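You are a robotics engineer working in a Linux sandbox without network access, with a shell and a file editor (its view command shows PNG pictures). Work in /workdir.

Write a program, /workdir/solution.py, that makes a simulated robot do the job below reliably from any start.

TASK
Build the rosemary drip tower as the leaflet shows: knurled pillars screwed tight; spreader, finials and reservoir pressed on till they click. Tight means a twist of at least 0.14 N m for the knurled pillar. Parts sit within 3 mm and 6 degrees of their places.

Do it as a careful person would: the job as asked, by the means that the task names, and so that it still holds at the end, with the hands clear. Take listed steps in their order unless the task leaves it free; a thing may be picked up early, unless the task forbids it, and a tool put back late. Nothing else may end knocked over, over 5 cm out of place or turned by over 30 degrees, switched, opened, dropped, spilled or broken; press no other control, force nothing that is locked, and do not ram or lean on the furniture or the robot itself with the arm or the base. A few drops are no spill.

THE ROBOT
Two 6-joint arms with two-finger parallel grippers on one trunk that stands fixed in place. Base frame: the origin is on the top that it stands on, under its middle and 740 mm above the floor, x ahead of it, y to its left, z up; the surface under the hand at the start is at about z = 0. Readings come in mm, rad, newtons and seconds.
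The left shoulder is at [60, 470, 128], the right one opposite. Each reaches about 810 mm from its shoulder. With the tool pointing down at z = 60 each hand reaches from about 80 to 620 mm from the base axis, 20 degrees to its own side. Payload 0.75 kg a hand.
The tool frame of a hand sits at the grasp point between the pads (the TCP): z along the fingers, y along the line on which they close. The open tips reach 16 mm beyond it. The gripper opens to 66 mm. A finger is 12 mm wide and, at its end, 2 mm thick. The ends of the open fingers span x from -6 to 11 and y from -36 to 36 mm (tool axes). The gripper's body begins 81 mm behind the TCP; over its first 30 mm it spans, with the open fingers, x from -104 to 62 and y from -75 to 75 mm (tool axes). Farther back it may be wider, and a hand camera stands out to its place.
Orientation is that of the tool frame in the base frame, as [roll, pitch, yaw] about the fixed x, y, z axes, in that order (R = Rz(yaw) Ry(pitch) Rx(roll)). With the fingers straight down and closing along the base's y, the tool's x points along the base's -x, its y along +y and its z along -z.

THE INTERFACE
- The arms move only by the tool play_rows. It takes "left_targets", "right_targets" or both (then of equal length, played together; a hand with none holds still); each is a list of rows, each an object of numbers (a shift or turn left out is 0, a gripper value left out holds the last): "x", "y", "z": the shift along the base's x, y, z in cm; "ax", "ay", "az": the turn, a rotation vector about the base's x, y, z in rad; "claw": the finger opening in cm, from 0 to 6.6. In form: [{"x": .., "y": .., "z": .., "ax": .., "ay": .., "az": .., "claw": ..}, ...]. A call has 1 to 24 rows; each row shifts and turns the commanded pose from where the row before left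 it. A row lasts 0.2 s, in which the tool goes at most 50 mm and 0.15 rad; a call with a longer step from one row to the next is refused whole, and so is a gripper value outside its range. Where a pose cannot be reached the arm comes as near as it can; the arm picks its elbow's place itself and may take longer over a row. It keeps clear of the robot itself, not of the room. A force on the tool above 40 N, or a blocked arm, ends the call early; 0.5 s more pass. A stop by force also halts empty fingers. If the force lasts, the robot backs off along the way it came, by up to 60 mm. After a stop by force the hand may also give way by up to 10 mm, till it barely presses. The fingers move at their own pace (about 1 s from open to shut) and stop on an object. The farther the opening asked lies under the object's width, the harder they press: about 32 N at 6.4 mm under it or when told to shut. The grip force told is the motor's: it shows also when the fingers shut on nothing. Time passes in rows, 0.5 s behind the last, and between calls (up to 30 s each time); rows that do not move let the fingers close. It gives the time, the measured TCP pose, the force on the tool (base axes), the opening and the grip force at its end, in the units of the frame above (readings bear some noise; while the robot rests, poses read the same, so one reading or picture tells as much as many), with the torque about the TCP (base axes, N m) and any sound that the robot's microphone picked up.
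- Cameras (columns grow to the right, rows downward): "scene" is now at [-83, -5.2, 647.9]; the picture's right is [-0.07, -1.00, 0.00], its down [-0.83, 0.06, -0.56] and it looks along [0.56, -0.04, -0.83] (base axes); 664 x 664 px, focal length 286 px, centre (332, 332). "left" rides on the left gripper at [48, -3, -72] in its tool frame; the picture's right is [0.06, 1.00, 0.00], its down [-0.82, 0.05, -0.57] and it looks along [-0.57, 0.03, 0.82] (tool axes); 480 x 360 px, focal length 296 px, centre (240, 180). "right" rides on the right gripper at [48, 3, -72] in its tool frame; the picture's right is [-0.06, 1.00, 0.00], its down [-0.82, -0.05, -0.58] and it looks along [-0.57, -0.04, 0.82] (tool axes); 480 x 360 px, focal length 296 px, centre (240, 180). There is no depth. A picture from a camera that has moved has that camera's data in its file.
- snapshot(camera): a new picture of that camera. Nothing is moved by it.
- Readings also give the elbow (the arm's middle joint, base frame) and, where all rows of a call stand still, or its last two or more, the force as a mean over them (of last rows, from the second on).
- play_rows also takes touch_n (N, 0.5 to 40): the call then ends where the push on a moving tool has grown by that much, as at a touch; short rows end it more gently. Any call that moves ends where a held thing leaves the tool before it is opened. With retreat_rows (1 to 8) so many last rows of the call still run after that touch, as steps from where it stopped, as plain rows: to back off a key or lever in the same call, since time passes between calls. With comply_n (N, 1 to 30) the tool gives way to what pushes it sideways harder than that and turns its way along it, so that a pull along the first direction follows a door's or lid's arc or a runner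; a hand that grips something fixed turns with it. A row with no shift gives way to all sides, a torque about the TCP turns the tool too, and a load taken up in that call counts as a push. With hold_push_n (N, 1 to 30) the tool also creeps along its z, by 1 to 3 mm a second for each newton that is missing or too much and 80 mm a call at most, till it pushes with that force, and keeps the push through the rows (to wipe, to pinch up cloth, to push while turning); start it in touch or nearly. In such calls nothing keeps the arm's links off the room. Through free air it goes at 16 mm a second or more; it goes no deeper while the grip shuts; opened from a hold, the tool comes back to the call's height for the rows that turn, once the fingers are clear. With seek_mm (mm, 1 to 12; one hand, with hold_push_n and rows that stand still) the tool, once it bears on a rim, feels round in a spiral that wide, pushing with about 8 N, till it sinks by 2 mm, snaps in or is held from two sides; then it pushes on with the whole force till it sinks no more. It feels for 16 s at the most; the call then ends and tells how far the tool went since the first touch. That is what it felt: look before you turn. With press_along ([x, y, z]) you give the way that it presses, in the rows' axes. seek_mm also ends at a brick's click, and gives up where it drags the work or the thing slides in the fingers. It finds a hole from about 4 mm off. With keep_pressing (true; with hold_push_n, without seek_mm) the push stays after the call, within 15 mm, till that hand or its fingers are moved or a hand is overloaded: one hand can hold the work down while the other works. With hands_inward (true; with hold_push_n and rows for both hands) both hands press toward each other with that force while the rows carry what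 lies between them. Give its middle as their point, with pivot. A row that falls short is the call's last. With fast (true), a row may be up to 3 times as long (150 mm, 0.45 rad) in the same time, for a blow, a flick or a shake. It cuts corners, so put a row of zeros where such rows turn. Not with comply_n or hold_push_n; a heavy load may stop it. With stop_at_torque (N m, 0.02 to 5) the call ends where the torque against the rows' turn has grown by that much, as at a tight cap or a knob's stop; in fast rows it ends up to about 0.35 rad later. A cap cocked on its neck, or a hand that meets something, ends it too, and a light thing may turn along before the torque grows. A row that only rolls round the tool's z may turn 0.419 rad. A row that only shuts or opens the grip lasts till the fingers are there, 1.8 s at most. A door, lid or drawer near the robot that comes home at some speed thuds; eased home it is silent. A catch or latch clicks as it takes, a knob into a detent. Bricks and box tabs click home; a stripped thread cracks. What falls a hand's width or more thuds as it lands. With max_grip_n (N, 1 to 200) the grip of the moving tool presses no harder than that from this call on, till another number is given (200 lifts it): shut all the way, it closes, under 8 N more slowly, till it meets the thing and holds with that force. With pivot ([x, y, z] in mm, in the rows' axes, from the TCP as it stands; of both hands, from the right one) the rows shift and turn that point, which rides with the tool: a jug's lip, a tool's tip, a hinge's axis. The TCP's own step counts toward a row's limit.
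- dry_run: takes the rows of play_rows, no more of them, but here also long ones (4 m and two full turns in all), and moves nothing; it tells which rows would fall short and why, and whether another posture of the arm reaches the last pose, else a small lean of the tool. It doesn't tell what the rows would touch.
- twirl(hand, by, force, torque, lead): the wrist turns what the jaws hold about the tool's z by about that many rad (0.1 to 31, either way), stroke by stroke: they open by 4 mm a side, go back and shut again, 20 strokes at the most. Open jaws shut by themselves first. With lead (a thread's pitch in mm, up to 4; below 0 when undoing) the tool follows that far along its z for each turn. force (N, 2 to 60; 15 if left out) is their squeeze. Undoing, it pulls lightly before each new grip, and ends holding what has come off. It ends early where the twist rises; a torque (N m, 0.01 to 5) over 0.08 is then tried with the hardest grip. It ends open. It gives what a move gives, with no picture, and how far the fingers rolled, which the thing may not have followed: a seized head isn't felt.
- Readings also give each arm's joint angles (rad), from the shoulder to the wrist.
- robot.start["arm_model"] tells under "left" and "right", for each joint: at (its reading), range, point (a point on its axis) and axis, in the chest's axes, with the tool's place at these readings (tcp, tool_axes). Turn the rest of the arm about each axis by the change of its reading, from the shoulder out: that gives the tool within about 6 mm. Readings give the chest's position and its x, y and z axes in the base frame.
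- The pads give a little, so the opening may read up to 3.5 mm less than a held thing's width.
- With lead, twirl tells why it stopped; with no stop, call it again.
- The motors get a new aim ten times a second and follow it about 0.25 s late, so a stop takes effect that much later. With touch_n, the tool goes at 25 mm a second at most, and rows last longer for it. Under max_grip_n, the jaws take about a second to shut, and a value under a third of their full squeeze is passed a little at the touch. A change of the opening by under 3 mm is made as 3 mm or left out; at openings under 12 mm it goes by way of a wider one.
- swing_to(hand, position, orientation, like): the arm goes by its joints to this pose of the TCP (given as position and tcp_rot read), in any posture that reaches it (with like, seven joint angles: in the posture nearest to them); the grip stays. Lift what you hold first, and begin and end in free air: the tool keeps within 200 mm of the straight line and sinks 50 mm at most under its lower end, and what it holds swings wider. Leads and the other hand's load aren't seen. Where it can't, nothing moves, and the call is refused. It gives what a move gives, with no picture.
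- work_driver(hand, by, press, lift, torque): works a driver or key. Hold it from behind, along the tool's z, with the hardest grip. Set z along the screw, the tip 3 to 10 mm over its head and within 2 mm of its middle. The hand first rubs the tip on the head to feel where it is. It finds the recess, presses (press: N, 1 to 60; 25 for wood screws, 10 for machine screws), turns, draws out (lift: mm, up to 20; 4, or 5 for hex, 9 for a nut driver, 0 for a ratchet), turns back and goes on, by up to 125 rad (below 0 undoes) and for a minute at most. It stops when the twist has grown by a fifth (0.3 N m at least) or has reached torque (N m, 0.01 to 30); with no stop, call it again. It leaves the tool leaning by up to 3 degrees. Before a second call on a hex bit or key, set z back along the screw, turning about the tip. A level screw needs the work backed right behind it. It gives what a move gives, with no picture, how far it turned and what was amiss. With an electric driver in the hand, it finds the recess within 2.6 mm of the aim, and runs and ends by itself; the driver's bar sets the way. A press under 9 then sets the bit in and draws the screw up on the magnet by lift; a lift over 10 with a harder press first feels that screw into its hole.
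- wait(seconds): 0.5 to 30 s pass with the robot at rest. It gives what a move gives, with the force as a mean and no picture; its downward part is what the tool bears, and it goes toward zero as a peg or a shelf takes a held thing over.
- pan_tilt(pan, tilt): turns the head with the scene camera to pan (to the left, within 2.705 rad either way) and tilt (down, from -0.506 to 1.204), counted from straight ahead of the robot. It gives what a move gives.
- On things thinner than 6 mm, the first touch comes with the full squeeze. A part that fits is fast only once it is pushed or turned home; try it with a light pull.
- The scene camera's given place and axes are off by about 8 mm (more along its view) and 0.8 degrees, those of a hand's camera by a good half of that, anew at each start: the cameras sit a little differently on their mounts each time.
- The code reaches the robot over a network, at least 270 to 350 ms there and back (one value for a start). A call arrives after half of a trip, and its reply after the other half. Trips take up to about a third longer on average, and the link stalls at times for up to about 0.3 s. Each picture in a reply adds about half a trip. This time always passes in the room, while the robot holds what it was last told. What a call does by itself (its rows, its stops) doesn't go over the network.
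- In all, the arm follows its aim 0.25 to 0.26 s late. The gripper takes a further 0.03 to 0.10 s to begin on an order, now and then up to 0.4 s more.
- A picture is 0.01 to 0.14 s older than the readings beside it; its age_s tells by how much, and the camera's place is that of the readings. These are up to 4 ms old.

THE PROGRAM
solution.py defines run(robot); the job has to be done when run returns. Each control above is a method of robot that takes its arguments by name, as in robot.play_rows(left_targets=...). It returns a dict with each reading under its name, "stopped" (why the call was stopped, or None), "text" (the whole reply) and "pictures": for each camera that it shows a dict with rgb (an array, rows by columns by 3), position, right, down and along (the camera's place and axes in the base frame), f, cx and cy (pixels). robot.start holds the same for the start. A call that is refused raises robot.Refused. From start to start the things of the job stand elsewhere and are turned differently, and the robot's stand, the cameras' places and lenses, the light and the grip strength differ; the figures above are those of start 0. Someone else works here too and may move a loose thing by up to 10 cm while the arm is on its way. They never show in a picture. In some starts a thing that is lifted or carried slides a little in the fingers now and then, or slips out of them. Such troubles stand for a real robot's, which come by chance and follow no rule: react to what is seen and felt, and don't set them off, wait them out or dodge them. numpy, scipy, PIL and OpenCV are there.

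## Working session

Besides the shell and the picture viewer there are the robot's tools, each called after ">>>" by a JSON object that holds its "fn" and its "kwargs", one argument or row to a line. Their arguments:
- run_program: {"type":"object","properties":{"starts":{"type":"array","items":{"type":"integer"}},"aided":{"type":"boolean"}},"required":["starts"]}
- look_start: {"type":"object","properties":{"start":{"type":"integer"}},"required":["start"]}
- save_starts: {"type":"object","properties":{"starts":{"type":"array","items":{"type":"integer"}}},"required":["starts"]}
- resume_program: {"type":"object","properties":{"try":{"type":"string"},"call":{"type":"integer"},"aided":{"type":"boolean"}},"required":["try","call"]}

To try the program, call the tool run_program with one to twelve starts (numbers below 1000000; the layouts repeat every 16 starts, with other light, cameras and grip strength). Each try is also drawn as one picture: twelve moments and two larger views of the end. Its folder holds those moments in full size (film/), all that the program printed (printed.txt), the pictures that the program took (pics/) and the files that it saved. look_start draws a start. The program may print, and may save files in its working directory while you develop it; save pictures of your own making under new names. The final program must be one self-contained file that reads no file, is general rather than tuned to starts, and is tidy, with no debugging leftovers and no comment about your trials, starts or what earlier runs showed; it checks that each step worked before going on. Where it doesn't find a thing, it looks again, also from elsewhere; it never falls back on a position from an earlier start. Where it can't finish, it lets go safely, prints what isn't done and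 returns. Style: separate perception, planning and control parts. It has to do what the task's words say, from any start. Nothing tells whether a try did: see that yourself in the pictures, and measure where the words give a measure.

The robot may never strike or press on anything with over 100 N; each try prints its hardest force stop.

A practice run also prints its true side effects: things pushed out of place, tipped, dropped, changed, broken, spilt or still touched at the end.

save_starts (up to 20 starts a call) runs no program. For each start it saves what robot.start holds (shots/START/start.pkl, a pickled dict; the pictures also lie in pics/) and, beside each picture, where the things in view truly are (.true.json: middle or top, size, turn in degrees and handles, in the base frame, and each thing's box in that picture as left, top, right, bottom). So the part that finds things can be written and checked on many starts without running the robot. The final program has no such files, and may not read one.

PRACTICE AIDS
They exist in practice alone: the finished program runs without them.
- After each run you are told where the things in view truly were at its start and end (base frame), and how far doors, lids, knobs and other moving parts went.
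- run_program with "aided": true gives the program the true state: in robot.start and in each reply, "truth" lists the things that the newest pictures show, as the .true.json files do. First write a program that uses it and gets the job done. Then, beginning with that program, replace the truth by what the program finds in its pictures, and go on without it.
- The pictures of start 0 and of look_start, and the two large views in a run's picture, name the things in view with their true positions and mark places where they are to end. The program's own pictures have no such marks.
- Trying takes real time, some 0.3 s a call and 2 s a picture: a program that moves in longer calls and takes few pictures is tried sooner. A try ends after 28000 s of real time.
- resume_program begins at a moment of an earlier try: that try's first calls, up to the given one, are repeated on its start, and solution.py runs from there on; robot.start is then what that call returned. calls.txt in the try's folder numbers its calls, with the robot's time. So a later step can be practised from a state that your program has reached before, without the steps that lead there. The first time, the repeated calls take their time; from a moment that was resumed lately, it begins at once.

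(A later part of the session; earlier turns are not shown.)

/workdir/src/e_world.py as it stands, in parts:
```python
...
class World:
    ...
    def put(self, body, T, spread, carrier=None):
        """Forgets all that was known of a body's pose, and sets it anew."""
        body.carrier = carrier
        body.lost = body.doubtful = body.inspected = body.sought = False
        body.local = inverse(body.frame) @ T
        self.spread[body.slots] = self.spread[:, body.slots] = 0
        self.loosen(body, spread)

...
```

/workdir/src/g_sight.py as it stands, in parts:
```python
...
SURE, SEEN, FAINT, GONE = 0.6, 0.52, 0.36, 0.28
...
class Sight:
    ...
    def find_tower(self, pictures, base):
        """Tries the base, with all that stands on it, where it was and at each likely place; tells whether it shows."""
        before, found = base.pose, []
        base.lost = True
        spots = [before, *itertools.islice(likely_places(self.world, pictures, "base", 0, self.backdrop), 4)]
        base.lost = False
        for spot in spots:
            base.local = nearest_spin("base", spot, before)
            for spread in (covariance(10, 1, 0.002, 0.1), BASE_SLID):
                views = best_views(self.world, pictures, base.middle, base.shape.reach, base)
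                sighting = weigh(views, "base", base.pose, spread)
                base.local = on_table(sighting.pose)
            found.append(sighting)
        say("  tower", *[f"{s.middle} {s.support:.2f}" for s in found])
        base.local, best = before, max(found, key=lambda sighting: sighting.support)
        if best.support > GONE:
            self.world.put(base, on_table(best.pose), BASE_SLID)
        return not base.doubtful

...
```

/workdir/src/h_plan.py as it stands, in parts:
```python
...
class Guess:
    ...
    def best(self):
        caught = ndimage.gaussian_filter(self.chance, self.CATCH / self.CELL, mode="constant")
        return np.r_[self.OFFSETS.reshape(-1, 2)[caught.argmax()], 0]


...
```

```bash
cd /workdir && cat src/j_job.py
```

```text
class Arms(dict):
    """Both arms by their side; one works at a time."""

    @property
    def clicks(self):
        return sum(arm.clicks for arm in self.values())

    def park(self, but=None):
        for side, arm in self.items():
            if side != but and np.linalg.norm(difference(rest_pose(side), arm.hand.pose)) > 40:
                arm.travel(rest_pose(side))

    def call_on(self, side):
        self.park(but=side)
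        return self[side]


# ======================================================================================
# Control: taking the cameras to where they can see
# ======================================================================================

SURVEY_NEAR = [(inward * DEG, 260, 200, -25 * DEG) for inward in (-15, 22, 60, 97)]
SURVEY_FAR = [(inward * DEG, 390, 210, -10 * DEG) for inward in (82, 62, 42, 22, 2, -16)]
SECOND_SURVEY = [*[(inward * DEG, 290, 180, -8 * DEG, 65 * DEG) for inward in range(-30, 90, 28)],
                 *[(inward * DEG, 450, 160, 0, -40 * DEG) for inward in range(75, -10, -16)]]
BASE_VIEWS = [(0, -10 * DEG, 300), (50 * DEG, 5 * DEG, 230), (-50 * DEG, 5 * DEG, 230), (0, 32 * DEG, 270)]
CLOSE_VIEWS = [(-55 * DEG, 8 * DEG, 170), (0, -12 * DEG, 170), (55 * DEG, 8 * DEG, 170)]
SIDE_VIEWS = [(-45 * DEG, 22 * DEG, 150), (0, 30 * DEG, 150), (45 * DEG, 22 * DEG, 150)]
TOWER_VIEWS = [(0, 15 * DEG, 300), (35 * DEG, 15 * DEG, 300)]
HIGH_VIEWS = [(-45 * DEG, 0, 400), (0, -10 * DEG, 400), (45 * DEG, 0, 400)]
# Farther out to either side than this stand other people's things, which may be that high.
OWN_PLACE, STRANGE_HEIGHT = 540, 140


class Scout:
    def __init__(self, arms, sight):
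        self.arms, self.sight, self.world = arms, sight, sight.world

    def pictures_from(self, side, views):
        """Yields a picture from each view, taken higher up where something is in the way."""
        arm = self.arms.call_on(side)
        for view in views:
            try:
                arm.travel(clear_view(Room(self.world, arm.hand, FULLY_OPEN), view))
                if arm.hand.opening < FULLY_OPEN - 6:
                    arm.open_to(FULLY_OPEN)
                yield self.sight.take(side)
            except Mishap as trouble:
                print(f"A view is left out: {trouble}.")

    def side_for(self, point):
        return min(SIDES, key=lambda side: abs(flat_distance(point, SHOULDER[side]) - 380))

    def pictures_of(self, point, views):
        side = self.side_for(point)
        unknown = [body.shape.height for body in self.world.bodies if body.lost]
        lowest = max([45 if abs(point[1]) < OWN_PLACE else STRANGE_HEIGHT, *unknown]) + 35
        pictures = list(self.pictures_from(side, [view_of(side, point, *view, lowest) for view in views]))
        self.sight.review(pictures)
        return pictures

    def glance_at_tower(self, side, base):
        """Sees where the tower stands now, for its base doesn't show from above the parts on it."""
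        for picture in self.pictures_from(side, [view_of(side, base.middle + 25 * UP, *view, 120) for view in TOWER_VIEWS]):
            match = self.sight.study(picture, base, BASE_SLID)
            if match and match.support > FAINT:
                return
        base.doubtful = True
        self.locate_tower(base)

    def locate_tower(self, base):
        """Finds a tower that has been moved: if need be from above, but first without moving an arm."""
        if not self.sight.find_tower([self.sight.take(camera) for camera in (*SIDES, "scene")], base):
            side = self.side_for(base.middle)
            top = max(body.pose[2, 3] + body.shape.height for body in self.world.present() if body.root is base)
            pictures = list(self.pictures_from(side, [view_of(side, base.middle, *view, top + 60) for view in HIGH_VIEWS]))
            self.arms.park()
            if not self.sight.find_tower([*pictures, self.sight.take("scene")], base):
                raise Mishap("the tower is nowhere to be seen")

    def sweep(self, views):
        pictures = [picture for side in SIDES for picture in self.pictures_from(side, [sweep_view(side, *v) for v in views])]
        self.arms.park()
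        pictures.append(self.sight.take("scene"))
        self.sight.review(pictures)
        return pictures

    def overview(self):
        """A picture of the scene that shows the base, for which the head turns if need be."""
        self.arms.park()
        for pan, tilt in ((0, 1.1), (0.4, 0.9), (-0.4, 0.9), (0, 0.8)):
            picture = self.sight.take("scene")
            if base := self.sight.find_base(picture):
                return picture, base
            self.sight.turn_head(pan, tilt)
        raise Mishap("the tower's base is nowhere to be seen")

    def survey(self):
        """Finds the base and the parts, and learns the arms' errors on the way."""
        overview, base = self.overview()
        leaflet = self.sight.find_leaflet(overview)
        close, wide = [], []
        for side in SIDES:
            wide += self.pictures_from(side, [sweep_view(side, *view) for view in SURVEY_NEAR])
            close += self.pictures_from(side, [view_of(side, base.middle, *view, 150) for view in BASE_VIEWS])
            wide += self.pictures_from(side, [sweep_view(side, *view) for view in SURVEY_FAR])
        pictures = [*close, *wide, overview]
        self.sight.review(pictures)
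        if leaflet:
            self.sight.track(overview, leaflet)
        self.sight.take_stock(pictures)
        self.clear_doubts(pictures)
        if not any(body.lost for body in self.world.bodies):
            self.sight.keep_backdrop(pictures)
        return base

    def floors(self, kind):
        tops = [body.pose[2, 3] + body.shape.solids[0].high[2] for body in self.world.present()
                if body.root.kind in ("base", "rack") and not body.shape.round]
        return list(dict.fromkeys([HOLDER_HEIGHTS.get(kind, 2), 2, *tops]))

    def inspect(self, body, point):
        """Takes a close look whether a lost body is near the point, and how it stands or lies."""
        pictures = self.pictures_of(point, BASE_VIEWS if body.shape.reach > 60 else CLOSE_VIEWS)
        floors = [floor for floor in self.floors(body.kind) if abs(point[2] - floor) < 70]
        found = self.sight.find(pictures, body.kind, floors, True, point) if pictures else []
        say("   inspect", body.kind, point, *[f"{s.middle} {tilt_of(s.pose) / DEG:.0f} {s.support:.2f}" for s in found[:2]])
        if found and found[0].support > SEEN - 0.06:
            T, spread = self.sight.settled(found[0])
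            self.world.put(body, nearest_spin(body.kind, T, body.pose), spread)
            self.sight.review(pictures, [body])
            body.inspected = True
        return not body.lost

    def search(self, body, earlier):
        """Looks for a lost body ever farther afield."""
        rounds = (lambda: earlier or self.pictures_of(body.middle * LEVEL, BASE_VIEWS[:3]),
                  lambda: self.sweep(SECOND_SURVEY), lambda: self.sweep(SURVEY_NEAR + SURVEY_FAR))
        for pictures in rounds:
            for sighting in self.sight.find(pictures(), body.kind, self.floors(body.kind), toppled=True)[:3]:
                if sighting.support > FAINT and self.inspect(body, sighting.middle):
                    return
        body.sought = True
        print(f"The {body.kind} is nowhere to be seen.")

    def clear_doubts(self, earlier=None):
        for body in self.world.bodies:
            if body.doubtful:
                body.lost, body.doubtful = True, False
                self.inspect(body, body.middle)
        for body in self.world.bodies:
            if body.lost and not body.sought:
                self.search(body, earlier)


# ======================================================================================
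# Control: taking a part and fitting it
# ======================================================================================

TIGHT, TAPS = 0.17, 16


class Fitter:
    """One arm at work, guided by its camera."""

    def __init__(self, arm, sight):
        self.arm, self.hand, self.sight, self.world = arm, arm.hand, sight, sight.world

    def expect(self, body, *slacks, least=GONE):
        """Brings the body's pose up to date from a new picture, which has to show it."""
        match = self.sight.look(self.arm.side, body, *slacks)
        if match and match.support < least:
            raise Mishap(f"the {body.kind} is not where it should be")

    def pick(self, body, carry):
        arm, grip = self.arm, inverse(body.pose) @ carry.pick
        arm.travel(backed(carry.pick, STAND_OFF))
        arm.open_to(carry.grip.opening)
        body.doubtful = True
        self.expect(body, PART_SLID)
        arm.glide(backed(body.pose @ grip, 28))
        self.expect(body, PART_SLID, least=GONE if body.inspected else SEEN - 0.1)
        arm.glide(backed(body.pose @ grip, 4), 6)
        arm.settle(body.pose @ grip, 1.0)
        arm.open_to(0, GENTLE_GRIPS.get(body.kind, FULL_GRIP))
        arm.await_fingers()
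        say("  width", self.hand.opening, carry.grip.width, arm.miss(body.pose @ grip), arm.reply[f"{arm.side}_grasp_force"])
        if not -4.5 < self.hand.opening - carry.grip.width < 2.5:
            raise Mishap(f"the fingers did not shut on the {body.kind}")
        self.world.grasp(body, self.hand)
        arm.load, body.doubtful = body, False
        arm.glide(raised(self.hand.pose, PICK_LIFT), 7)
        self.expect(body, ASKEW, FAR_ASKEW)

    def place(self, seat):
        arm, body, step = self.arm, self.arm.load, seat.step
        room = Room(self.world, self.hand, arm.release_opening, but=[body])
        cost, tool = best_stop(room, seat.pose @ spins(body.kind) @ inverse(body.local), seat.clearing, 35)
        if cost == np.inf:
            raise Mishap(f"the {body.kind} cannot be fitted as it is held")
        spin = inverse(seat.pose) @ tool @ body.local
        say("  place cost", round(cost, 1), self.hand.readings_for(tool))

        def goal():
            return seat.pose @ spin @ inverse(body.local)

        arm.travel(raised(goal(), seat.clearing + 12))
        self.expect(body, ASKEW, FAR_ASKEW)
        if seat.base.doubtful:
            raise Mishap("the tower is not where it should be")
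        arm.glide(raised(goal(), seat.clearing))
        arm.glide(raised(goal(), step.depth + 7), 8)
        height = self.insert(goal, seat)
        if step.count == 1:
            self.centre(body, seat.base)
        arm.let_go()
        self.world.put(body, raised(seat.pose, max(height, 0) * step.drags), SEATED, seat.carrier)
        self.world.loosen(body.root, JOSTLED)

    def insert(self, goal, seat):
        """Lowers the part onto its host and tells how high it stays. Where it lands on a rim, it tries a little aside."""
        arm, step, guess, drift = self.arm, seat.step, Guess(np.zeros(3)), np.zeros(3)
        level, engaged = step.depth - 1, step.depth - 3.5
        for tap in range(TAPS):
            self.expect(arm.load, ASKEW, FAR_ASKEW)
            aim = guess.best() - drift
            line = shifted(goal(), aim)
            arm.settle(raised(line, level + 3.5), 0.5, 1.0)
            reached = aim + arm.lower(line, engaged if step.drags or tap % 4 == 3 else 0)
            say("    tap", guess.best()[:2], reached)
            if reached[2] < (engaged - 1 if step.drags else min(1.8 + tap / 3, 0.4 * step.depth, 4)):
                return reached[2]
            if reached[2] < level - 2:
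                guess = Guess(guess.best())
            guess.missed(reached)
            drift += 0.35 * (np.clip(reached - aim, -2, 2) * LEVEL - drift)
            level = reached[2]
            arm.glide(raised(self.hand.pose, 4))
            self.world.loosen(seat.base, JOSTLED / 12)
        raise Mishap(f"the {arm.load.kind} does not go in")

    def centre(self, body, base):
        """Eases the part within its play toward the base's axis, so that the parts' offsets don't add up."""
        for _ in range(3):
            aside = (base.pose - body.pose)[:3, 3] * LEVEL
            say("    aside", aside[:2])
            if np.linalg.norm(aside) < 0.5:
                break
            self.arm.glide(shifted(self.hand.pose, unit(aside) * min(np.linalg.norm(aside), 1.5)))

    def set_down(self, tool):
        """Leaves the part on the table, going by feel."""
        arm, body = self.arm, self.arm.load
        arm.travel(raised(tool, PICK_LIFT))
        arm.glide(raised(tool, 12), 6)
        arm.lower(raised(tool, -1))
        body.doubtful = True
        arm.let_go()

    def withdraw(self):
        """Gets the hand clear and empty after a mishap."""
        arm, body = self.arm, self.arm.load
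        arm.await_fingers()
        if body and self.hand.opening > 3:
            arm.glide(raised(self.hand.pose, 55 * (self.hand.pose[2, 3] < 330)), 5)
            self.set_down(plan_set_down(self.world, self.hand, body))
        else:
            if body:
                body.lost = True
            arm.let_go()

    def press(self, body, tool, travel):
        """Pushes a part ever harder with the fingertips till it clicks, or rests after that travel; tells how far it went."""
        arm, clicks, sunk = self.arm, self.arm.clicks, -np.inf
        arm.travel(raised(body.pose @ tool, 22))
        self.sight.look(arm.side, body)
        arm.open_to(PRESSES[body.kind][0])
        line = upright(body.pose) @ tool
        arm.settle(raised(line, 8))
        line = shifted(line, arm.lower(raised(line, -travel)) * LEVEL)
        with expecting_stop("force"):
            for force in arm.push(line, range(6, 34, 3)):
                say("   press", force, arm.miss(line), arm.reply[f"{arm.side}_wrist_force"], round(travel, 1))
                before, sunk = sunk, -arm.height_above(line)
                if arm.clicks > clicks or travel - 0.3 < sunk < before + 0.3 or np.linalg.norm(arm.miss(line)) > travel + 5:
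                    break
        arm.ease_off()
        arm.glide(raised(line, 22), 8)
        arm.open_to(FULLY_OPEN)
        self.world.loosen(body.root, JOSTLED)
        return sunk

    def screw(self, pillar, grip):
        """Turns a pillar stroke by stroke, bearing on it so that the base stays, till the twist stops two strokes."""
        arm, hand, stops = self.arm, self.hand, 0
        arm.travel(backed(pillar.pose @ grip, STAND_OFF + 10))
        arm.open_to(40)
        for _ in range(9):
            self.sight.look(arm.side, pillar)
            arm.settle(upright(pillar.pose) @ grip, 0.8, 2)
            line, start = hand.pose, hand.q[5]
            arm.open_to(0)
            arm.bear(line, 12)
            stops = (stops + 1) * arm.twist(0.9 if stops else 2.8 - start, TIGHT)
            say("  stroke", round(hand.q[5] - start, 2), arm.miss(line), arm.reply[f"{arm.side}_torque"], arm.reply[f"{arm.side}_wrist_force"])
            pillar.local[2, 3] = max(pillar.local[2, 3] - THREAD_PITCH * (hand.q[5] - start) / (2 * np.pi), BASE_TOP)
            arm.ease_off()
            arm.open_to(40)
            self.world.loosen(pillar.root, JOSTLED)
            if stops == 2:
                return arm.glide(backed(hand.pose, 60), 10)
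            arm.roll(start - hand.q[5])
        raise Mishap("the pillar does not get tight")


# ======================================================================================
# The job
# ======================================================================================


ATTEMPTS = 8


class Job:
    def __init__(self, robot):
        self.robot, self.world = robot, World()
        self.sight = Sight(robot, self.world)
        self.arms = Arms({side: Arm(robot, self.world, hand) for side, hand in self.world.hands.items()})
        self.scout = Scout(self.arms, self.sight)
        self.at_work = Fitter(self.arms["left"], self.sight)
        self.tower, self.studs = {}, None

    def seat(self, step, number):
        hosts = self.tower[step.host]
        if step.count > len(hosts):
            return Seat(step, hosts, self.studs[number])
        return Seat(step, hosts if step.count < len(hosts) else [hosts[number]])

    def fitter(self, hand):
        self.at_work = Fitter(self.arms.call_on(hand.side), self.sight)
        return self.at_work

    def insist(self, action, *arguments):
        """Does an action; after a mishap it clears the hand, looks what has become of things and tries again."""
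        base, mishap = self.tower["base"][0], None
        for _ in range(ATTEMPTS):
            try:
                if base.doubtful:
                    self.scout.locate_tower(base)
                if mishap:
                    self.at_work.withdraw()
                self.scout.clear_doubts()
                return action(*arguments)
            except Mishap as trouble:
                mishap = trouble
                print(f"Trying again: {mishap}.")
        raise mishap

    def fetch(self, seat, shunned):
        """Picks up a part for the seat. One that no hand can take straight there is first moved to a handier spot."""
        kind = seat.step.kind
        loose = [body for body in self.world.all_of(kind) if not body.carrier and not body.lost]
        loose = [body for body in loose if seat.is_blocked_by(body)] or loose
        plans = [(carry, body) for body in loose
                 if (carry := plan_carry(self.world, body, body.pose, seat.pose, seat.clearing, shunned))]
        detours = plans or [(carry, body) for body in loose if (carry := plan_stopover(self.world, body, seat, shunned))]
        if not detours:
            shunned.clear()
            for body in self.world.all_of(kind):
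                body.doubtful, body.sought = body in loose, False
            raise Mishap(f"no {kind} can be {'reached' if loose else 'found'}")
        carry, body = min(detours, key=lambda plan: plan[0].cost)
        say(body.kind, carry.hand.side, round(180 - tilt_of(carry.place) / DEG), "cost", round(carry.cost, 1), bool(plans))
        shunned.append((carry.hand.side, carry.pick))
        self.fitter(carry.hand).pick(body, carry)
        if not plans:
            self.at_work.set_down(carry.place)
            raise Mishap(f"the {body.kind} had to be moved first")
        return body

    def bring(self, seat, shunned):
        body = self.fetch(seat, shunned)
        self.at_work.place(seat)
        self.check(body, seat)
        return body

    def check(self, body, seat):
        """Makes sure that a part sits in its seat; a first doubt is cleared up from other sides."""
        match = self.sight.look(self.at_work.arm.side, body, ASKEW)
        say("  seated", difference(body.pose, seat.pose)[:3], round(tilt_of(body.pose) / DEG, 1))
        if seat.holds(body) and match and match.support > GONE:
            return
        rivals = [body.pose] + [raised(seat.pose, height) for height in np.arange(0, seat.step.depth + 4, 10)]
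        self.world.put(body, seat.pose, SEATED, seat.carrier)
        sighting = self.sight.reconsider(self.scout.pictures_of(body.middle, CLOSE_VIEWS), body, rivals)
        if sighting.support < GONE or not seat.holds(sighting):
            self.world.put(body, sighting.pose, ASKEW / 4)
            body.doubtful = sighting.support < FAINT
            raise Mishap(f"the {body.kind} does not sit right")
        body.local[2, 3] += max(sighting.pose[2, 3] - body.pose[2, 3], 0)

    def press(self, body, travel):
        self.world.put(body, upright(body.pose), SEATED, body.carrier)
        hand, tool = plan_press(self.world, body)
        say("  press with", hand.side, round(180 - tilt_of(tool) / DEG))
        return self.fitter(hand).press(body, tool, travel)

    def click_home(self, body, seat, clicks):
        if self.arms.clicks == clicks:
            self.press(body, seat.step.travel + 4)
        if self.arms.clicks == clicks:
            raise Mishap(f"the {body.kind} did not click")
        body.local[2, 3] -= seat.step.travel

    def slide_home(self, body, seat):
        height = max(body.pose[2, 3] - seat.pose[2, 3], 0)
        sunk = self.press(body, height)
        body.local[2, 3] -= np.clip(sunk, -8, height)
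        if sunk < height - 1.5:
            raise Mishap(f"the {body.kind} did not go home")

    def plug_home(self, body, seat):
        """A plug may stay askew till the full push lays its head flat."""
        self.press(body, max(body.pose[2, 3] - seat.pose[2, 3], 0) + 4)
        self.world.put(body, seat.pose, SEATED, seat.carrier)
        sighting = self.sight.measure(self.scout.pictures_of(body.middle, SIDE_VIEWS), body)
        if sighting.support < GONE or tilt_of(sighting.pose) > 3.5 * DEG or sighting.pose[2, 3] > seat.pose[2, 3] + 1.2:
            body.local[2, 3] += max(sighting.pose[2, 3] - body.pose[2, 3], 0)
            raise Mishap(f"the {body.kind} does not sit flat")

    def screw_home(self, pillar):
        hand, grip = plan_twist(self.world, pillar)
        self.fitter(hand).screw(pillar, grip)

    def fit(self, step, number):
        seat, clicks = self.seat(step, number), self.arms.clicks
        self.insist(self.scout.glance_at_tower, self.at_work.arm.side, seat.base)
        body = self.insist(self.bring, seat, [])
        if step.fit == "screw":
            self.insist(self.screw_home, body)
        elif step.fit == "click":
            self.insist(self.click_home, body, seat, clicks)
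        elif step.fit == "sleeve":
            self.insist(self.slide_home, body, seat)
        elif step.fit == "plug":
            self.insist(self.plug_home, body, seat)
        self.tower.setdefault(step.kind, []).append(body)

    def prepare(self):
        """Looks around, and decides to begin with the stud that is farther from the pillars."""
        base = self.scout.survey()
        self.tower["base"], pillar = [base], self.world.all_of("knurled pillar")[0]
        self.studs = sorted((-SPAN, SPAN), key=lambda x: -flat_distance(apply(base.pose, (x, 0, 0)), pillar.middle))

    def build(self):
        self.prepare()
        for step in STEPS:
            for number in range(step.count):
                self.fit(step, number)

    def stand_down(self):
        """Leaves both hands empty and clear of the tower."""
        for action in (self.at_work.withdraw, self.arms.park):
            try:
                action()
            except Mishap as trouble:
                print(f"While standing down: {trouble}.")

    def do(self):
        try:
            self.build()
            self.insist(self.arms.park)
            print("The tower is built.")
        except Mishap as trouble:
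            self.stand_down()
            missing = [step.kind for step in STEPS if len(self.tower.get(step.kind, ())) < step.count]
            print(f"Giving up: {trouble}. Not fitted: {', '.join(missing) or 'nothing'}.")


def run(robot):
    Job(robot).do()
```

```bash
cd /workdir && python3 - <<'E'
import re
p='src/g_sight.py'; s=open(p).read()
s=s.replace("        if best.support > GONE:\n            self.world.put(base","        if best.support > GONE - 0.08:\n            self.world.put(base")
open(p,'w').write(s)
E
cat dev/x4.py; cat dev/sum.py; KEEP=0 EXP=dev/x4.py ./mk; df -h /workdir | tail -1; du -sh runs
```

```text
# recovery test: lets go of every fourth part once, from higher up; also fakes a moved base once
def experiment(job):
    k0=int(os.path.basename(os.getcwd()).split('start')[1]); order=[(s.kind,n) for s in STEPS for n in range(s.count)]
    todo={o for i,o in enumerate(order) if (i+k0)%4==0}; _place=Fitter.place; rng=np.random.default_rng(k0)
    def place(s,seat):
        key=(seat.step.kind,len(job.tower.get(seat.step.kind,[])))
        if key in todo:
            todo.discard(key); a=s.arm; print('Trying DROP',key)
            v=unit((seat.pose-a.hand.pose)[:3,3]*LEVEL); a.glide(shifted(a.hand.pose,70*UP+v*rng.random()*20)); v=v*.8
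            w=a.release_opening/10
            try: a.send([dict(x=v[0],y=v[1],z=.3,ax=rng.normal()*.04,ay=rng.normal()*.04,claw=w)]*3,a.hand.q)
            except Mishap: pass
            a.lead*=0; a.open_to(0); raise Mishap('left')
        return _place(s,seat)
    Fitter.place=place; _f=Job.fit; when=order[(k0*5)%11]
    def fit(s,step,number):
        if (step.kind,number)==when:
            b=s.tower['base'][0]; d=rot_z(rng.random()*6.3)@[30+60*rng.random(),0,0]; print('Trying BASE SHIFT',when,d)
            b.local=shifted(b.local,d)@pose(R=rot_z(.2))
        return _f(s,step,number)
    Job.fit=fit; job.do()
# sum.py RUN... : one line per step
import sys,re
for run in sys.argv[1:]:
    print('##',run); txt=open(f'/workdir/runs/{run}/out.txt').read(); parts=txt.split('== ')
    pre=[l.strip()[:70] for l in parts[0].splitlines() if l.strip()]
    if pre: print('  pre:',' | '.join(re.sub(r'\[.*?\]','',l) for l in pre)[:400])
    out=[]
    for p in parts[1:]:
        L=p.splitlines(); name=L[0].split(' call')[0]; call=L[0].split('call ')[1].split()[0]
        taps=sum(l.startswith('    tap') for l in L); ev=[l.replace('Trying again: ','')[:60+140*l.startswith('END')] for l in L if l.startswith(('Trying','Giving','The ','While','END'))]
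        extra=[]
        if any('reconsider' in l for l in L): extra.append('R')
        pr=[l.split()[1] for l in L if l.startswith('   press ')]
        if pr: extra.append('p'+pr[-1])
        st=[l for l in L if l.startswith('  stroke')]
        if st: extra.append('s%.0f/%d'%(sum(float(l.split()[1]) for l in st),len(st)))
        hs=[re.search(r"'heard', '(.*?)'",l).group(1) for l in L if "'heard'" in l]; extra+=[h for h in hs if h!='snap']
        out.append(f"{name[:4]}@{call} t{taps} {' '.join(extra)}".strip()+(f" {ev}" if ev else ''))
    print('  '+'; '.join(out))
/dev/vda        252G  8.1G   74G  10% /
6.3G	runs
```

```bash
cd /workdir && cat src/h_plan.py src/i_control.py
```

```text
# ======================================================================================
# Planning: free room, routes and grips
# ======================================================================================

# The point between the pads, in the tool frame, that a held part's axis passes through.
PINCH, FINGERTIPS = np.array([3.3, 0, 11]), 16.0
CAMERA, GAZE = np.array([48.0, 0, -72]), np.array([-0.574, 0, 0.818])
# A finger's cross sections: z, least and greatest x, inner and outer y.
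FINGER_SECTIONS = np.array([(-72, -22, 22, 7, 27), (-56, -27, 27, 7, 27), (-30, -19, 20, 4, 23),
                            (-5, -9, 12.5, 1, 12), (16, -1.6, 8.3, 0, 2)])
# Balls (x, y, z, radius) around the gripper's rail, camera, bracket and motor.
GRIPPER_BALLS = np.array([*[(x, y, -90, 21) for x in (-6, 6) for y in range(-60, 61, 20)], (50, 0, -75, 20),
                          (36, 0, -100, 24), (-50, 0, -118, 28), (-80, -6, -115, 28), (-80, 6, -115, 28),
                          (-70, 0, -142, 28), *[(0, 0, z, 38) for z in (-125, -160, -200)]], float)
BULKIER = {"leaflet": Shape(Slab("paper", (-5, -218, 0), (160, 218, 305))),
           "pole": Shape(rod("grey", 58, 0, 80), rod("grey", 42, 80, 660))}
WALL_BEHIND_LEAFLET = 175
AMPLE, ROUTE_MARGIN, STAND_OFF = 40.0, 22.0, 55.0


class Mishap(Exception):
    """Something cannot be done as things stand, or went otherwise than planned."""


@functools.cache
def hand_balls(opening):
    balls = []
    for z in (16, 13, 9, 4, -2, -9, -17, -26, -36, -47, -59):
        low, high, inner, outer = (np.interp(z, FINGER_SECTIONS[:, 0], column) for column in FINGER_SECTIONS.T[1:])
        section = [(0, inner), (0.5, inner), (1, inner), (0.25, outer), (0.75, outer)]
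        balls += [(low + share * (high - low), sign * (y + opening / 2), z, (16 - z) / 16)
                  for share, y in section for sign in (-1, 1)]
    return np.vstack([balls, GRIPPER_BALLS])


@functools.cache
def part_balls(kind):
    shape = SHAPES[kind]
    axes = [np.linspace(low + 3, high - 3, int((high - low) / 11) + 2) for low, high in zip(shape.low, shape.high)]
    grid = np.array(list(itertools.product(*axes)))
    distance = shape.distance(grid)
    return np.c_[grid, 0 * distance + 5][abs(distance + 2) < 6]


def forearm_points(frames):
    return frames[..., 2, None, :3, 3] + np.linspace(0, FOREARM, 7)[:, None] * frames[..., 2, None, :3, 2]


def rest_pose(side):
    return pose((300, SHOULDER[side][1], 280), FINGERS_DOWN)


class Room:
    """Tells how near a hand, with what it carries, comes to the things around it while the other arm rests."""

    def __init__(self, world, hand, opening, load=None, but=()):
        self.hand, self.balls = hand, hand_balls(round(opening))
        if load:
            extra = part_balls(load.kind)
            self.balls = np.vstack([self.balls, np.c_[apply(load.local, extra[:, :3]), extra[:, 3]]])
        self.things = [(BULKIER.get(body.kind, body.shape), inverse(body.pose))
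                       for body in world.present() if body is not load and body not in but]
        self.wall = min([body.pose[0, 3] + WALL_BEHIND_LEAFLET for body in world.all_of("leaflet")], default=np.inf)
        other, = set(SIDES) - {hand.side}
        frames = link_frames(other, joints_for(other, rest_pose(other)))
        self.other_arm = np.vstack([forearm_points(frames), apply(frames[-1], [-30 * UP, -110 * UP])])

    def gaps(self, postures):
        """A row for each posture: the gaps to the table, to the wall, to the other arm and to each thing."""
        frames = self.hand.frames_at(postures)
        tools = frames[:, -1] @ self.hand.flange
        points = self.balls[:, :3] @ np.swapaxes(tools[:, :3, :3], 1, 2) + tools[:, None, :3, 3]
        points = np.concatenate([points, forearm_points(frames)], 1)
        radii = np.broadcast_to(np.r_[self.balls[:, 3], [40] * 7], points.shape[:2])
        bulky = radii[0] > 20
        apart = np.linalg.norm(points[:, bulky, None] - self.other_arm, axis=-1).min(2) - radii[:, bulky] - 90
        columns = [(points[..., 2] - radii).min(1), (self.wall - points[..., 0] - radii).min(1), apart.min(1)]
        for shape, back in self.things:
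            local = apply(back, points)
            near = np.all(abs(local - shape.middle) < shape.high - shape.middle + AMPLE + radii[..., None], -1)
            gap = np.full(near.shape, AMPLE)
            if near.any():
                gap[near] = shape.distance(local[near]) - radii[near]
            columns.append(gap.min(1))
        return np.minimum(np.transpose(columns), AMPLE)


def sweep(side, a, b):
    """Roughly how far the hand's farthest point goes between two postures."""
    step = difference(forward(side, a), forward(side, b))
    return np.linalg.norm(step[:3]) + 110 * max(np.linalg.norm(step[3:]), abs(a - b).max())


def detours(side, q, top):
    """Postures above the given one, and above it but drawn in toward the shoulder."""
    T = forward(side, q)
    inward = unit((SHOULDER[side] - T[:3, 3]) * LEVEL)
    heights = {max(height, T[2, 3]) for height in (top, 130, 190, 260, 340, 400)}
    poses = np.array([shifted(T, inward * draw + UP * (height - T[2, 3])) for height in heights for draw in (0, 90, 220)])
    return np.clip(joints_for(side, poses), JOINT_LOW + 0.1, JOINT_HIGH - 0.05)


def plan_route(room, start, goal):
    """Postures that lead to the goal with a margin to all things, which may narrow toward both ends."""
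    side, ends = room.hand.side, np.array([start, goal])
    places, end_gaps = forward(side, ends)[:, :3, 3], room.gaps(ends)
    nodes = [np.vstack([q, detours(side, q, places[:, 2].max())]) for q in ends]

    @functools.cache
    def shortfall(*leg):
        a, b = (nodes[end][k] for end, k in leg)
        postures = np.linspace(a, b, int(sweep(side, a, b) / 22) + 2)
        away = np.linalg.norm(forward(side, postures)[:, None, :3, 3] - places, axis=2)
        wanted = np.minimum((end_gaps - 2 + 0.12 * away[..., None]).min(1), ROUTE_MARGIN)
        return (wanted - room.gaps(postures)).max()

    def length(pair):
        way = np.array([start, nodes[0][pair[0]], nodes[1][pair[1]], goal])
        return np.linalg.norm(np.diff(way, axis=0) * [4, 4, 3, 2, 2, 1], axis=1).sum() + 0.01 * sum(pair)

    pairs = sorted(itertools.product(*(range(len(group)) for group in nodes)), key=length)
    for allowed in (0, 6, 13):
        for i, j in pairs:
            if all(shortfall(*leg) <= allowed for leg in (((0, 0), (0, i)), ((1, j), (1, 0)), ((0, i), (1, j)))):
                return [nodes[0][i]] * (i > 0) + [nodes[1][j]] * (j > 0) + [goal]
    raise Mishap(f"the {side} hand finds no free way")


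def backed(T, distance):
    return T @ pose(-UP * distance)


def strain(q):
    """A cost for postures near the joints' limits or with a twisted wrist; infinite beyond the limits."""
    nearness = np.maximum(1 - leeway(q) / [0.2, 0.1, 0.4, 0.2, 0.4, 0.3], 0) ** 2 * [2, 2, 3, 2, 1.5, 2]
    return np.where(leeway(q).min(-1) > 0, nearness.sum(-1) + 0.4 * q[..., 3] ** 2 + 0.15 * q[..., 5] ** 2, np.inf)


def best_stop(room, tools, lift, stand_off=STAND_OFF):
    """The cost and the pose of the best tool pose that the hand can leave both backward and upward."""
    ways = np.stack([tools, *[backed(tools, stand_off * share) for share in (0.4, 1)], tools, tools], 1)
    ways[:, 3:, 2, 3] += lift * np.array([0.4, 1])
    postures = room.hand.readings_for(ways)
    costs = np.where(np.ptp(postures, axis=1).max(1) < 1.0, strain(postures).max(1), np.inf)
    fit = np.isfinite(costs)
    if fit.any():
        gaps = room.gaps(postures[fit].reshape(-1, 6)).reshape(fit.sum(), ways.shape[1], -1).min(1)
        costs[fit] += np.where(gaps.min(1) > 0.4, 8 * (np.maximum(1 - gaps / 20, 0) ** 2).sum(1), np.inf)
    return costs.min(), tools[costs.argmin()]


# The angles, in degrees, between the fingers and a part's axis that are tried; more for a part that has toppled.
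SLANTS, SIDE_SLANTS = (-75, -50, -30, -15, 0, 12, 24, 33, 41, 48, 55, 75), (45, 55, 65, 80, 100, 120, 135, 148)


@dataclass
class Grip:
    """The tool's pose in the frame of the part that it holds, and how wide the fingers open around it."""
    tool: np.ndarray
    width: float
    opening: float
    cost: float


def reaching_down(along, lowest, slant):
    """The tool's pose, in a part's frame, in which the fingertips reach down to the given height."""
    return pose((along, 0, lowest + 5 * (abs(np.sin(slant)) + abs(np.cos(slant)))), hand_axes(0, slant)) @ pose(-PINCH)


def grip_of(hold, degrees, spare=18, back=0.0):
    """Where room is short, the fingers can open with less to spare and stay back a little, at a cost."""
    width, along, lowest = hold
    tool = backed(reaching_down(along, lowest, degrees * DEG), back)
    foot = apply(inverse(tool), (along, 0, 0)) - CAMERA
    unseen = np.clip(12 - np.arctan2(-foot[0], foot[2]) / DEG, 0, 15) / 5
    cost = ((degrees - 8) / 26) ** 2 + (along / 27) ** 2 + unseen + 18 - spare + 2 * back
    return Grip(tool, width, min(width + spare, FULLY_OPEN), cost)


def pinches_only(kind, grip):
    """Whether the shut hand touches the part nowhere but with its pads."""
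    balls = hand_balls(round(grip.width))
    return (SHAPES[kind].distance(apply(grip.tool, balls[:, :3])) - balls[:, 3] * (balls[:, 3] > 10)).min() > -0.7


@functools.cache
def grips(kind, toppled):
    """The ways to hold a part, the handiest first: upright, near its middle, with its foot in the camera's view."""
    found = [grip_of(hold, degrees) for hold in HOLDS[kind] for degrees in SLANTS]
    if toppled:
        extra = [grip_of(hold, sign * degrees, *reserve) for hold in HOLDS[kind] + SIDE_HOLDS.get(kind, [])
                 for degrees in SIDE_SLANTS for sign in (1, -1) for reserve in ((16, 0), (11, 2))]
        found += [grip for grip in extra if pinches_only(kind, grip)]
    else:
        found += [grip_of(hold, degrees, 8, max(1.5 - hold[2], 0)) for hold in HOLDS[kind] for degrees in SLANTS]
    return sorted(found, key=lambda grip: grip.cost)


@dataclass
class Carry:
    """A hand, its grip, and the tool's poses where it takes a part and where it sets it down."""
    hand: Hand
    grip: Grip
    pick: np.ndarray
    place: np.ndarray
    cost: float


PICK_LIFT, TOPPLED = 35.0, 30 * DEG


def plan_carry(world, body, start, seat, lift, shunned=()):
    """The best way to take a part from the start to the seat in one hand, or None. Shunned picks are left out."""
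    best, limit = None, np.inf
    for grip, hand in itertools.product(grips(body.kind, tilt_of(start) > TOPPLED), world.hands.values()):
        if grip.cost >= limit:
            break
        room = Room(world, hand, grip.opening, but=[body])
        picks = start @ spins(body.kind) @ grip.tool
        picks = picks[[not any(side == hand.side and np.linalg.norm(difference(T, bad) * np.repeat([0.01, 1], 3)) < 0.3
                               for side, bad in shunned) for T in picks]]
        pick_cost, pick = best_stop(room, picks, PICK_LIFT) if len(picks) else (np.inf, None)
        if grip.cost + pick_cost < limit:
            place_cost, place = best_stop(room, seat @ spins(body.kind) @ grip.tool, lift, 35)
            if grip.cost + pick_cost + place_cost < limit:
                limit = grip.cost + pick_cost + place_cost
                best = Carry(hand, grip, pick, place, limit)
    return best


def free_spots(world, body):
    """A few places on the table, spread out in front of the robot, where a part has room to stand."""
    spots = np.array(list(itertools.product(range(100, 480, 20), range(-400, 401, 20), [0.0])))
    room = np.min([BULKIER.get(other.kind, other.shape).distance(apply(inverse(other.pose), spots + 5 * UP))
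                   for other in world.present() if other is not body], 0) - body.shape.radius
    chosen = []
    for k in np.argsort(abs(spots[:, 1]) / 12 - np.minimum(room, 45)):
        if room[k] > 8 and all(flat_distance(spots[k], spot) > 110 for spot in chosen):
            chosen.append(spots[k])
    return chosen[:6]


def laid_at(spot, body, R):
    """The pose in which a part that is turned that way touches the table at the spot."""
    lowest = min((solid.corners @ R[2]).min() for solid in body.shape.solids)
    return pose(spot - R @ body.shape.middle * LEVEL - UP * lowest, R)


def plan_stopover(world, body, seat, shunned):
    """A carry to a free spot from which the part can be taken on to its seat, or None."""
    ways = [rot_z(a * DEG) for a in ((0,) if body.shape.round else (0, 90))]
    lying = body.pose[:3, :3] if tilt_of(body.pose) < np.pi - TOPPLED else rot_y(np.pi / 2)
    ways += [rot_z(a * DEG) @ lying for a in range(0, 360, 60) if tilt_of(body.pose) > TOPPLED]
    for R, spot in itertools.product(ways, free_spots(world, body)):
        stop = laid_at(spot, body, R)
        carry = plan_carry(world, body, body.pose, stop, PICK_LIFT, shunned)
        if carry and plan_carry(world, body, stop, seat.pose, seat.clearing):
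            return carry


def plan_set_down(world, hand, body):
    """A pose in which a hand can leave its part on the table: standing if that can be done, else lying."""
    room, spots = Room(world, hand, min(hand.opening + 18, FULLY_OPEN), but=[body]), free_spots(world, body)
    for R in (np.eye(3), FINGERS_DOWN @ body.local[:3, :3]):
        stops = np.array([laid_at(spot, body, rot_z(a * DEG) @ R) for spot in spots for a in range(0, 360, 30)])
        for rise in (0, 4, 10):
            cost, tool = best_stop(room, pose(UP * rise) @ stops @ inverse(body.local), PICK_LIFT)
            if cost < np.inf:
                return tool
    raise Mishap(f"there is no place to set the {body.kind} down")


class Seat:
    """Where a step's part belongs: on one host, or midway on two."""

    def __init__(self, step, hosts, along=0.0):
        self.step, self.hosts, self.along, self.base = step, hosts, along, hosts[0].root
        self.carrier = hosts[0] if len(hosts) == 1 else self.base
        self.clearing = step.depth + step.lead_in + 15

    @property
    def pose(self):
        mouths = [apply(host.pose, (self.along, 0, self.step.height + self.step.depth)) for host in self.hosts]
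        return pose(np.mean(mouths, 0) - UP * self.step.depth, rot_z(heading_of(mouths[-1] - mouths[0])))

    def is_blocked_by(self, body):
        return np.linalg.norm((body.pose - self.pose)[:3, 3]) < 30

    def holds(self, body):
        """Whether a part sits in the seat, or, if it drags, needs but a push."""
        x, y, z = (body.pose - self.pose)[:3, 3]
        high, askew = (self.step.depth - 2, 15 * DEG) if self.step.drags else (2.2, 4.5 * DEG)
        return np.hypot(x, y) < 3.5 and z < high and tilt_of(body.pose) < askew


class Guess:
    """Where, around its expected place, an opening may still be after the tries that missed it."""

    CELL, CATCH = 0.25, 0.8
    OFFSETS = np.moveaxis(np.mgrid[-20:21, -20:21], 0, -1) * CELL

    def __init__(self, likeliest):
        self.chance = (1 + ((self.OFFSETS - likeliest[:2]) ** 2).sum(2) / 3) ** -2

    def missed(self, offset):
        self.chance *= 1 - 0.85 * np.exp(-((self.OFFSETS - offset[:2]) ** 2).sum(2) / (2 * self.CATCH ** 2))

    def best(self):
        caught = ndimage.gaussian_filter(self.chance, self.CATCH / self.CELL, mode="constant")
        return np.r_[self.OFFSETS.reshape(-1, 2)[caught.argmax()], 0]


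def plan_twist(world, pillar):
    """The hand that best stands upright over a pillar, and its pose in the pillar's frame with the wrist wound back."""
    options = []
    for hand in world.hands.values():
        q = hand.readings_for(pose(apply(pillar.pose, UP * (HOLDS[pillar.kind][0][2] + FINGERTIPS)), FINGERS_DOWN))
        options.append((strain(q * [1, 1, 1, 1, 1, 0]), hand, inverse(pillar.pose) @ hand.pose_at(np.r_[q[:5], -2.6])))
    cost, hand, grip = min(options, key=lambda option: option[0])
    if cost == np.inf:
        raise Mishap("no hand can stand over the pillar")
    return hand, grip


def plan_press(world, body):
    """The hand that best sets its fingertips on a part, and its pose then in the part's frame."""
    opening, height, across = PRESSES[body.kind]
    options = []
    for hand, degrees in itertools.product(world.hands.values(), range(0, 41, 8)):
        tips = pose(UP * height, hand_axes(0, degrees * DEG)) @ pose((-across, 0, -FINGERTIPS))
        cost, tool = best_stop(Room(world, hand, opening, but=[body, body.carrier]), body.pose @ spins(body.kind) @ tips, 22, 22)
        options.append((cost + (degrees / 14) ** 2, hand, inverse(body.pose) @ tool))
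    cost, hand, tool = min(options, key=lambda option: option[0])
    if cost == np.inf:
        raise Mishap(f"no hand can press on the {body.kind}")
    return hand, tool


def sweep_view(side, inward, distance, height, slant, turn=0):
    """A pose on an arc around the shoulder; angles count from straight ahead toward the other arm."""
    place = SHOULDER[side] * LEVEL + rot_z(INWARD[side] * inward) @ [distance, 0, height]
    return pose(place, hand_axes(INWARD[side] * (inward + turn), slant))


def clear_view(room, T):
    """The pose, or the lowest one above it, in which the hand is well clear of all things."""
    side = room.hand.side
    postures = joints_for(side, np.array([raised(T, rise) for rise in range(0, 240, 30)]))
    postures = np.clip(postures, JOINT_LOW + 0.15, JOINT_HIGH - 0.05)
    for q in postures[room.gaps(postures).min(1) > ROUTE_MARGIN / 2]:
        return room.hand.pose_at(q)
    raise Mishap("there is no room for the camera")


def view_of(side, point, inward, slant, distance, lowest):
    """A pose within reach whose camera looks at the point as nearly from the given side and distance as it can."""
    axes = hand_axes(bearing(side, point) + INWARD[side] * inward, slant)
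    T = pose(point, axes) @ pose(-CAMERA - GAZE * distance)
    q = joints_for(side, raised(T, max(lowest - T[2, 3], 0)))
    return forward(side, np.clip(q, JOINT_LOW + 0.15, JOINT_HIGH - 0.05))


# ======================================================================================
# Control: moving soft arms with friction in their joints
# ======================================================================================

# How stiff each joint is, in N mm / rad.
STIFFNESS = np.array([43, 265, 240, 15, 45, 10]) * 1000.0
ROW_NAMES, ROW_UNITS = ("x", "y", "z", "ax", "ay", "az"), np.repeat([0.1, 1], 3)
FULL_GRIP, LIGHT_PUSH, FIRM_PUSH = 200, 3.5, 14


def sag(q):
    """How far each joint's aim has to lie from a posture for the arm to bear its own weight there."""
    hand = np.sin(q[1] + q[2] + q[4] * np.cos(q[3]))
    forearm = np.sin(q[1] + q[2])
    elbow = 9 * forearm + 3 * hand
    return -np.array([0, 15.5 * np.sin(q[1] + 0.2) + elbow, elbow, 0, 4.3 * hand, 0]) / 1000


def band(q):
    """How far each joint's aim can lead before friction lets the joint follow."""
    return np.array([3.2, 3.9, 7.5, 2.8, 3.7, 2.8]) / 1000 + np.eye(6)[1] * 0.6 * abs(sag(q))


def ahead(q, move):
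    """The aim that makes the joints end a move at the posture q."""
    return q + np.clip(2 * move, -0.8 * band(q), 0.8 * band(q))


@contextlib.contextmanager
def expecting_stop(cause):
    try:
        yield
    except Mishap as stop:
        if cause not in str(stop):
            raise


class Arm:
    """Moves one hand. Its lead is how far the joints' aims lie ahead of their readings, apart from the sag."""

    def __init__(self, robot, world, hand):
        self.robot, self.world, self.hand, self.side = robot, world, hand, hand.side
        self.lead, self.load, self.clicks = np.zeros(6), None, 0
        self.note(robot.start)

    def note(self, reply):
        self.reply = reply
        self.clicks += any(sound in str(reply.get("heard")) for sound in ("click", "snap"))
        for side, hand in self.world.hands.items():
            self.world.move_hand(hand, joints_for(side, read_pose(reply, side)))
            hand.opening = reply[f"{side}_width"]

    def play(self, aims, **options):
        """Takes the joints' aims through the given postures, a row for each."""
        poses = forward(self.side, [q + sag(q) for q in (self.hand.q + self.lead, *aims)])
        rows = [dict(zip(ROW_NAMES, difference(b, a) * ROW_UNITS)) for a, b in zip(poses, poses[1:])]
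        for first in range(0, len(rows), 24):
            self.send(rows[first:first + 24], aims[:first + 24][-1], **options)

    def send(self, rows, aim, **options):
        try:
            self.note(self.robot.play_rows(**{f"{self.side}_targets": rows}, **options))
        except self.robot.Refused as refusal:
            raise Mishap(str(refusal)) from refusal
        trouble = self.reply["stopped"] or next((why for name, why in self.reply.items() if "out of reach" in name), None)
        self.lead = np.zeros(6) if trouble else aim - self.hand.q
        if trouble:
            raise Mishap(trouble)

    def open_to(self, opening, squeeze=FULL_GRIP):
        self.send([{"claw": opening / 10}], self.hand.q + self.lead, max_grip_n=squeeze)

    def await_fingers(self):
        for _ in range(8):
            before = self.hand.opening
            self.send([{}], self.hand.q + self.lead)
            if abs(self.hand.opening - before) < 0.4:
                break

    @property
    def release_opening(self):
        return min(self.hand.opening + 18, FULLY_OPEN)

    def let_go(self):
        """Stops pushing, opens the fingers and draws them back."""
        if self.load:
            self.world.hand_over(self.load, None)
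        self.load = None
        self.ease_off()
        self.open_to(self.release_opening)
        self.glide(backed(self.hand.pose, 35), 8)

    def follow(self, postures):
        """Goes through free air, where a joint that has moved must lead by about its band."""
        before = [self.hand.q, *postures]
        self.play([ahead(q, q - last) for q, last in zip(postures, before)])
        moved, limit = self.hand.q - before[-2], band(self.hand.q)
        self.lead += 0.4 * (abs(moved) > 0.003) * (np.sign(moved) * 0.9 * limit - self.lead)
        self.lead += 0.5 * (np.clip(self.lead, -limit, limit) - self.lead)

    def travel(self, T):
        """Goes to a pose by a planned route, easing in and out of each leg."""
        room = Room(self.world, self.hand, self.hand.opening, self.load)
        corners = [self.hand.q, *plan_route(room, self.hand.q, self.hand.readings_for(T))]
        postures = []
        for a, b in zip(corners, corners[1:]):
            for count in itertools.count(2):
                leg = a + np.outer(np.cumsum([0, 0.5, *[1] * (count - 2), 0.5]) / (count - 1), b - a)
                poses = forward(self.side, leg)
                steps = np.array([difference(*pair) for pair in zip(poses, poses[1:])]).reshape(-1, 2, 3)
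                if np.all(np.linalg.norm(steps, axis=2) < [34, 0.115]):
                    break
            postures.extend(leg[1:])
        self.follow(postures)

    def glide(self, T, stride=15):
        """Goes to a pose in a straight line."""
        step = difference(T, self.hand.pose)
        count = int(max(np.linalg.norm(step[:3]) / stride, np.linalg.norm(step[3:]) / 0.08)) + 1
        self.follow([self.posture_for(nudged(self.hand.pose, step * (k + 1) / count)) for k in range(count)])

    def posture_for(self, T):
        """The shoulder sticks the most, so where it would move but little, the other joints stand in for it."""
        q = self.hand.readings_for(T)
        lag, others = q[1] - self.hand.q[1], [0, 2, 3, 4, 5]
        if abs(lag) < 0.006:
            moves = jacobian(self.hand.frames_at(q), apply(T, self.tip)) * np.repeat([[1], [20]], 3, 0)
            q[others] += np.linalg.lstsq(moves[:, others], moves[:, 1] * lag, rcond=None)[0]
            q[1] -= lag
        return q

    @property
    def tip(self):
        """The held part's foot, or else the point between the pads, in the tool frame."""
        return self.load.local[:3, 3] if self.load else PINCH

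    def miss(self, goal):
        return apply(self.hand.pose, self.tip) - apply(goal, self.tip)

    def height_above(self, goal):
        return self.miss(goal)[2]

    def settle(self, goal, aside=0.6, height=1.0):
        """Steps to the goal again and again till the hand rests about that near to it."""
        for allowance in np.linspace(1, 1.8, 10):
            x, y, z = self.miss(goal)
            turn = np.linalg.norm(difference(goal, self.hand.pose)[3:])
            if max(np.hypot(x, y) / aside, abs(z) / height, turn / 0.012) < allowance:
                break
            self.glide(goal, 8)
            if self.height_above(goal) > 2 and self.reply[f"{self.side}_wrist_force"][2] > 19:
                raise Mishap("something is in the hand's way")

    def lower(self, goal, firm_below=0.0):
        """Feeds straight down to the goal, or till something bears the hand; gives its miss when it last sank.

        It leans on what resists only lightly, but below the given height ever more firmly.
        """
        miss = lowest = self.miss(goal)
        force, steer, stalls = 0.0, np.zeros(3), 0
        trace = []  # dev
        while lowest[2] > 0:
            firm = 1.5 < lowest[2] < firm_below
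            if stalls >= 4 and (force >= FIRM_PUSH or not firm):
                break
            q, give = self.posture_for(shifted(goal, steer + UP * max(miss[2] - 2, -1))), self.give(force)
            self.play([ahead(q, q + give * (force > 0) - self.hand.q) + give])
            sunk, miss = miss[2] - self.height_above(goal), self.miss(goal)
            force += (1.8 - sunk) * (1.1 if force > LIGHT_PUSH else 0.45)
            force = np.clip(force, -LIGHT_PUSH, FIRM_PUSH if firm else LIGHT_PUSH)
            steer = 0.75 * steer - 0.5 * miss * LEVEL * (force > LIGHT_PUSH)
            trace.append("%.1f,%.1f,%.1f/%.0f" % (*miss, force))  # dev
            lowest, stalls = (miss, 0) if miss[2] < lowest[2] - 0.6 else (lowest, stalls + (force > 0))
        say("      lower", *trace)
        return lowest

    def give(self, force):
        """How far the joints give under a downward push of the pads."""
        return jacobian(self.hand.frames_at(self.hand.q), apply(self.hand.pose, PINCH))[2] * -force / STIFFNESS

    def bear(self, goal, force):
        """Pushes straight down with a force, on the upright line through the goal."""
        here, give = self.hand.readings_for(raised(goal, self.height_above(goal))), self.give(force)
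        first, last = self.hand.q + self.lead, ahead(here, give) + give
        self.play(np.linspace(first, last, 3 + int(abs(last - first).max() / 0.02))[1:])

    def push(self, line, forces):
        """Bears down with one force after the other. The work sways toward the shoulder, so it steers against that."""
        aim = shifted(line, 1.6 * unit((line[:3, 3] - SHOULDER[self.side]) * LEVEL))
        for force in forces:
            self.bear(aim, force)
            aim = shifted(aim, -0.7 * self.miss(line) * LEVEL)
            yield force

    def roll(self, angle, **options):
        """Turns the last joint alone."""
        aim = self.hand.q + self.lead
        self.play(np.linspace(aim, aim + np.eye(6)[5] * angle, int(abs(angle) / 0.14) + 2)[1:], **options)

    def twist(self, angle, torque):
        """Rolls the hand, and tells whether the torque stopped it."""
        with expecting_stop("torque"):
            self.roll(angle, stop_at_torque=torque)
            return False
        return True

    def ease_off(self):
        """Ends a push. The joints' friction then turns about, which may read as too much force."""
        with expecting_stop("force"):
            self.bear(self.hand.pose, 0)
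```

```bash
cd /workdir && grep -n "GONE - 0.08" src/g_sight.py solution.py | head; tail -5 solution.py
```

```text
src/g_sight.py:193:        if best.support > GONE - 0.08:
solution.py:1305:        if best.support > GONE - 0.08:
        if (step.kind,number)==when:
            b=s.tower['base'][0]; d=rot_z(rng.random()*6.3)@[30+60*rng.random(),0,0]; print('Trying BASE SHIFT',when,d)
            b.local=shifted(b.local,d)@pose(R=rot_z(.2))
        return _f(s,step,number)
    Job.fit=fit; job.do()
```

```bash
cd /workdir && ./fin && python3 -m pyflakes solution.py 2>&1 | head; grep -n "say(\|# dev\|pickle\|open(" solution.py | head
```

```text
2402 lines; longest 133
python3.13: No module named pyflakes
```

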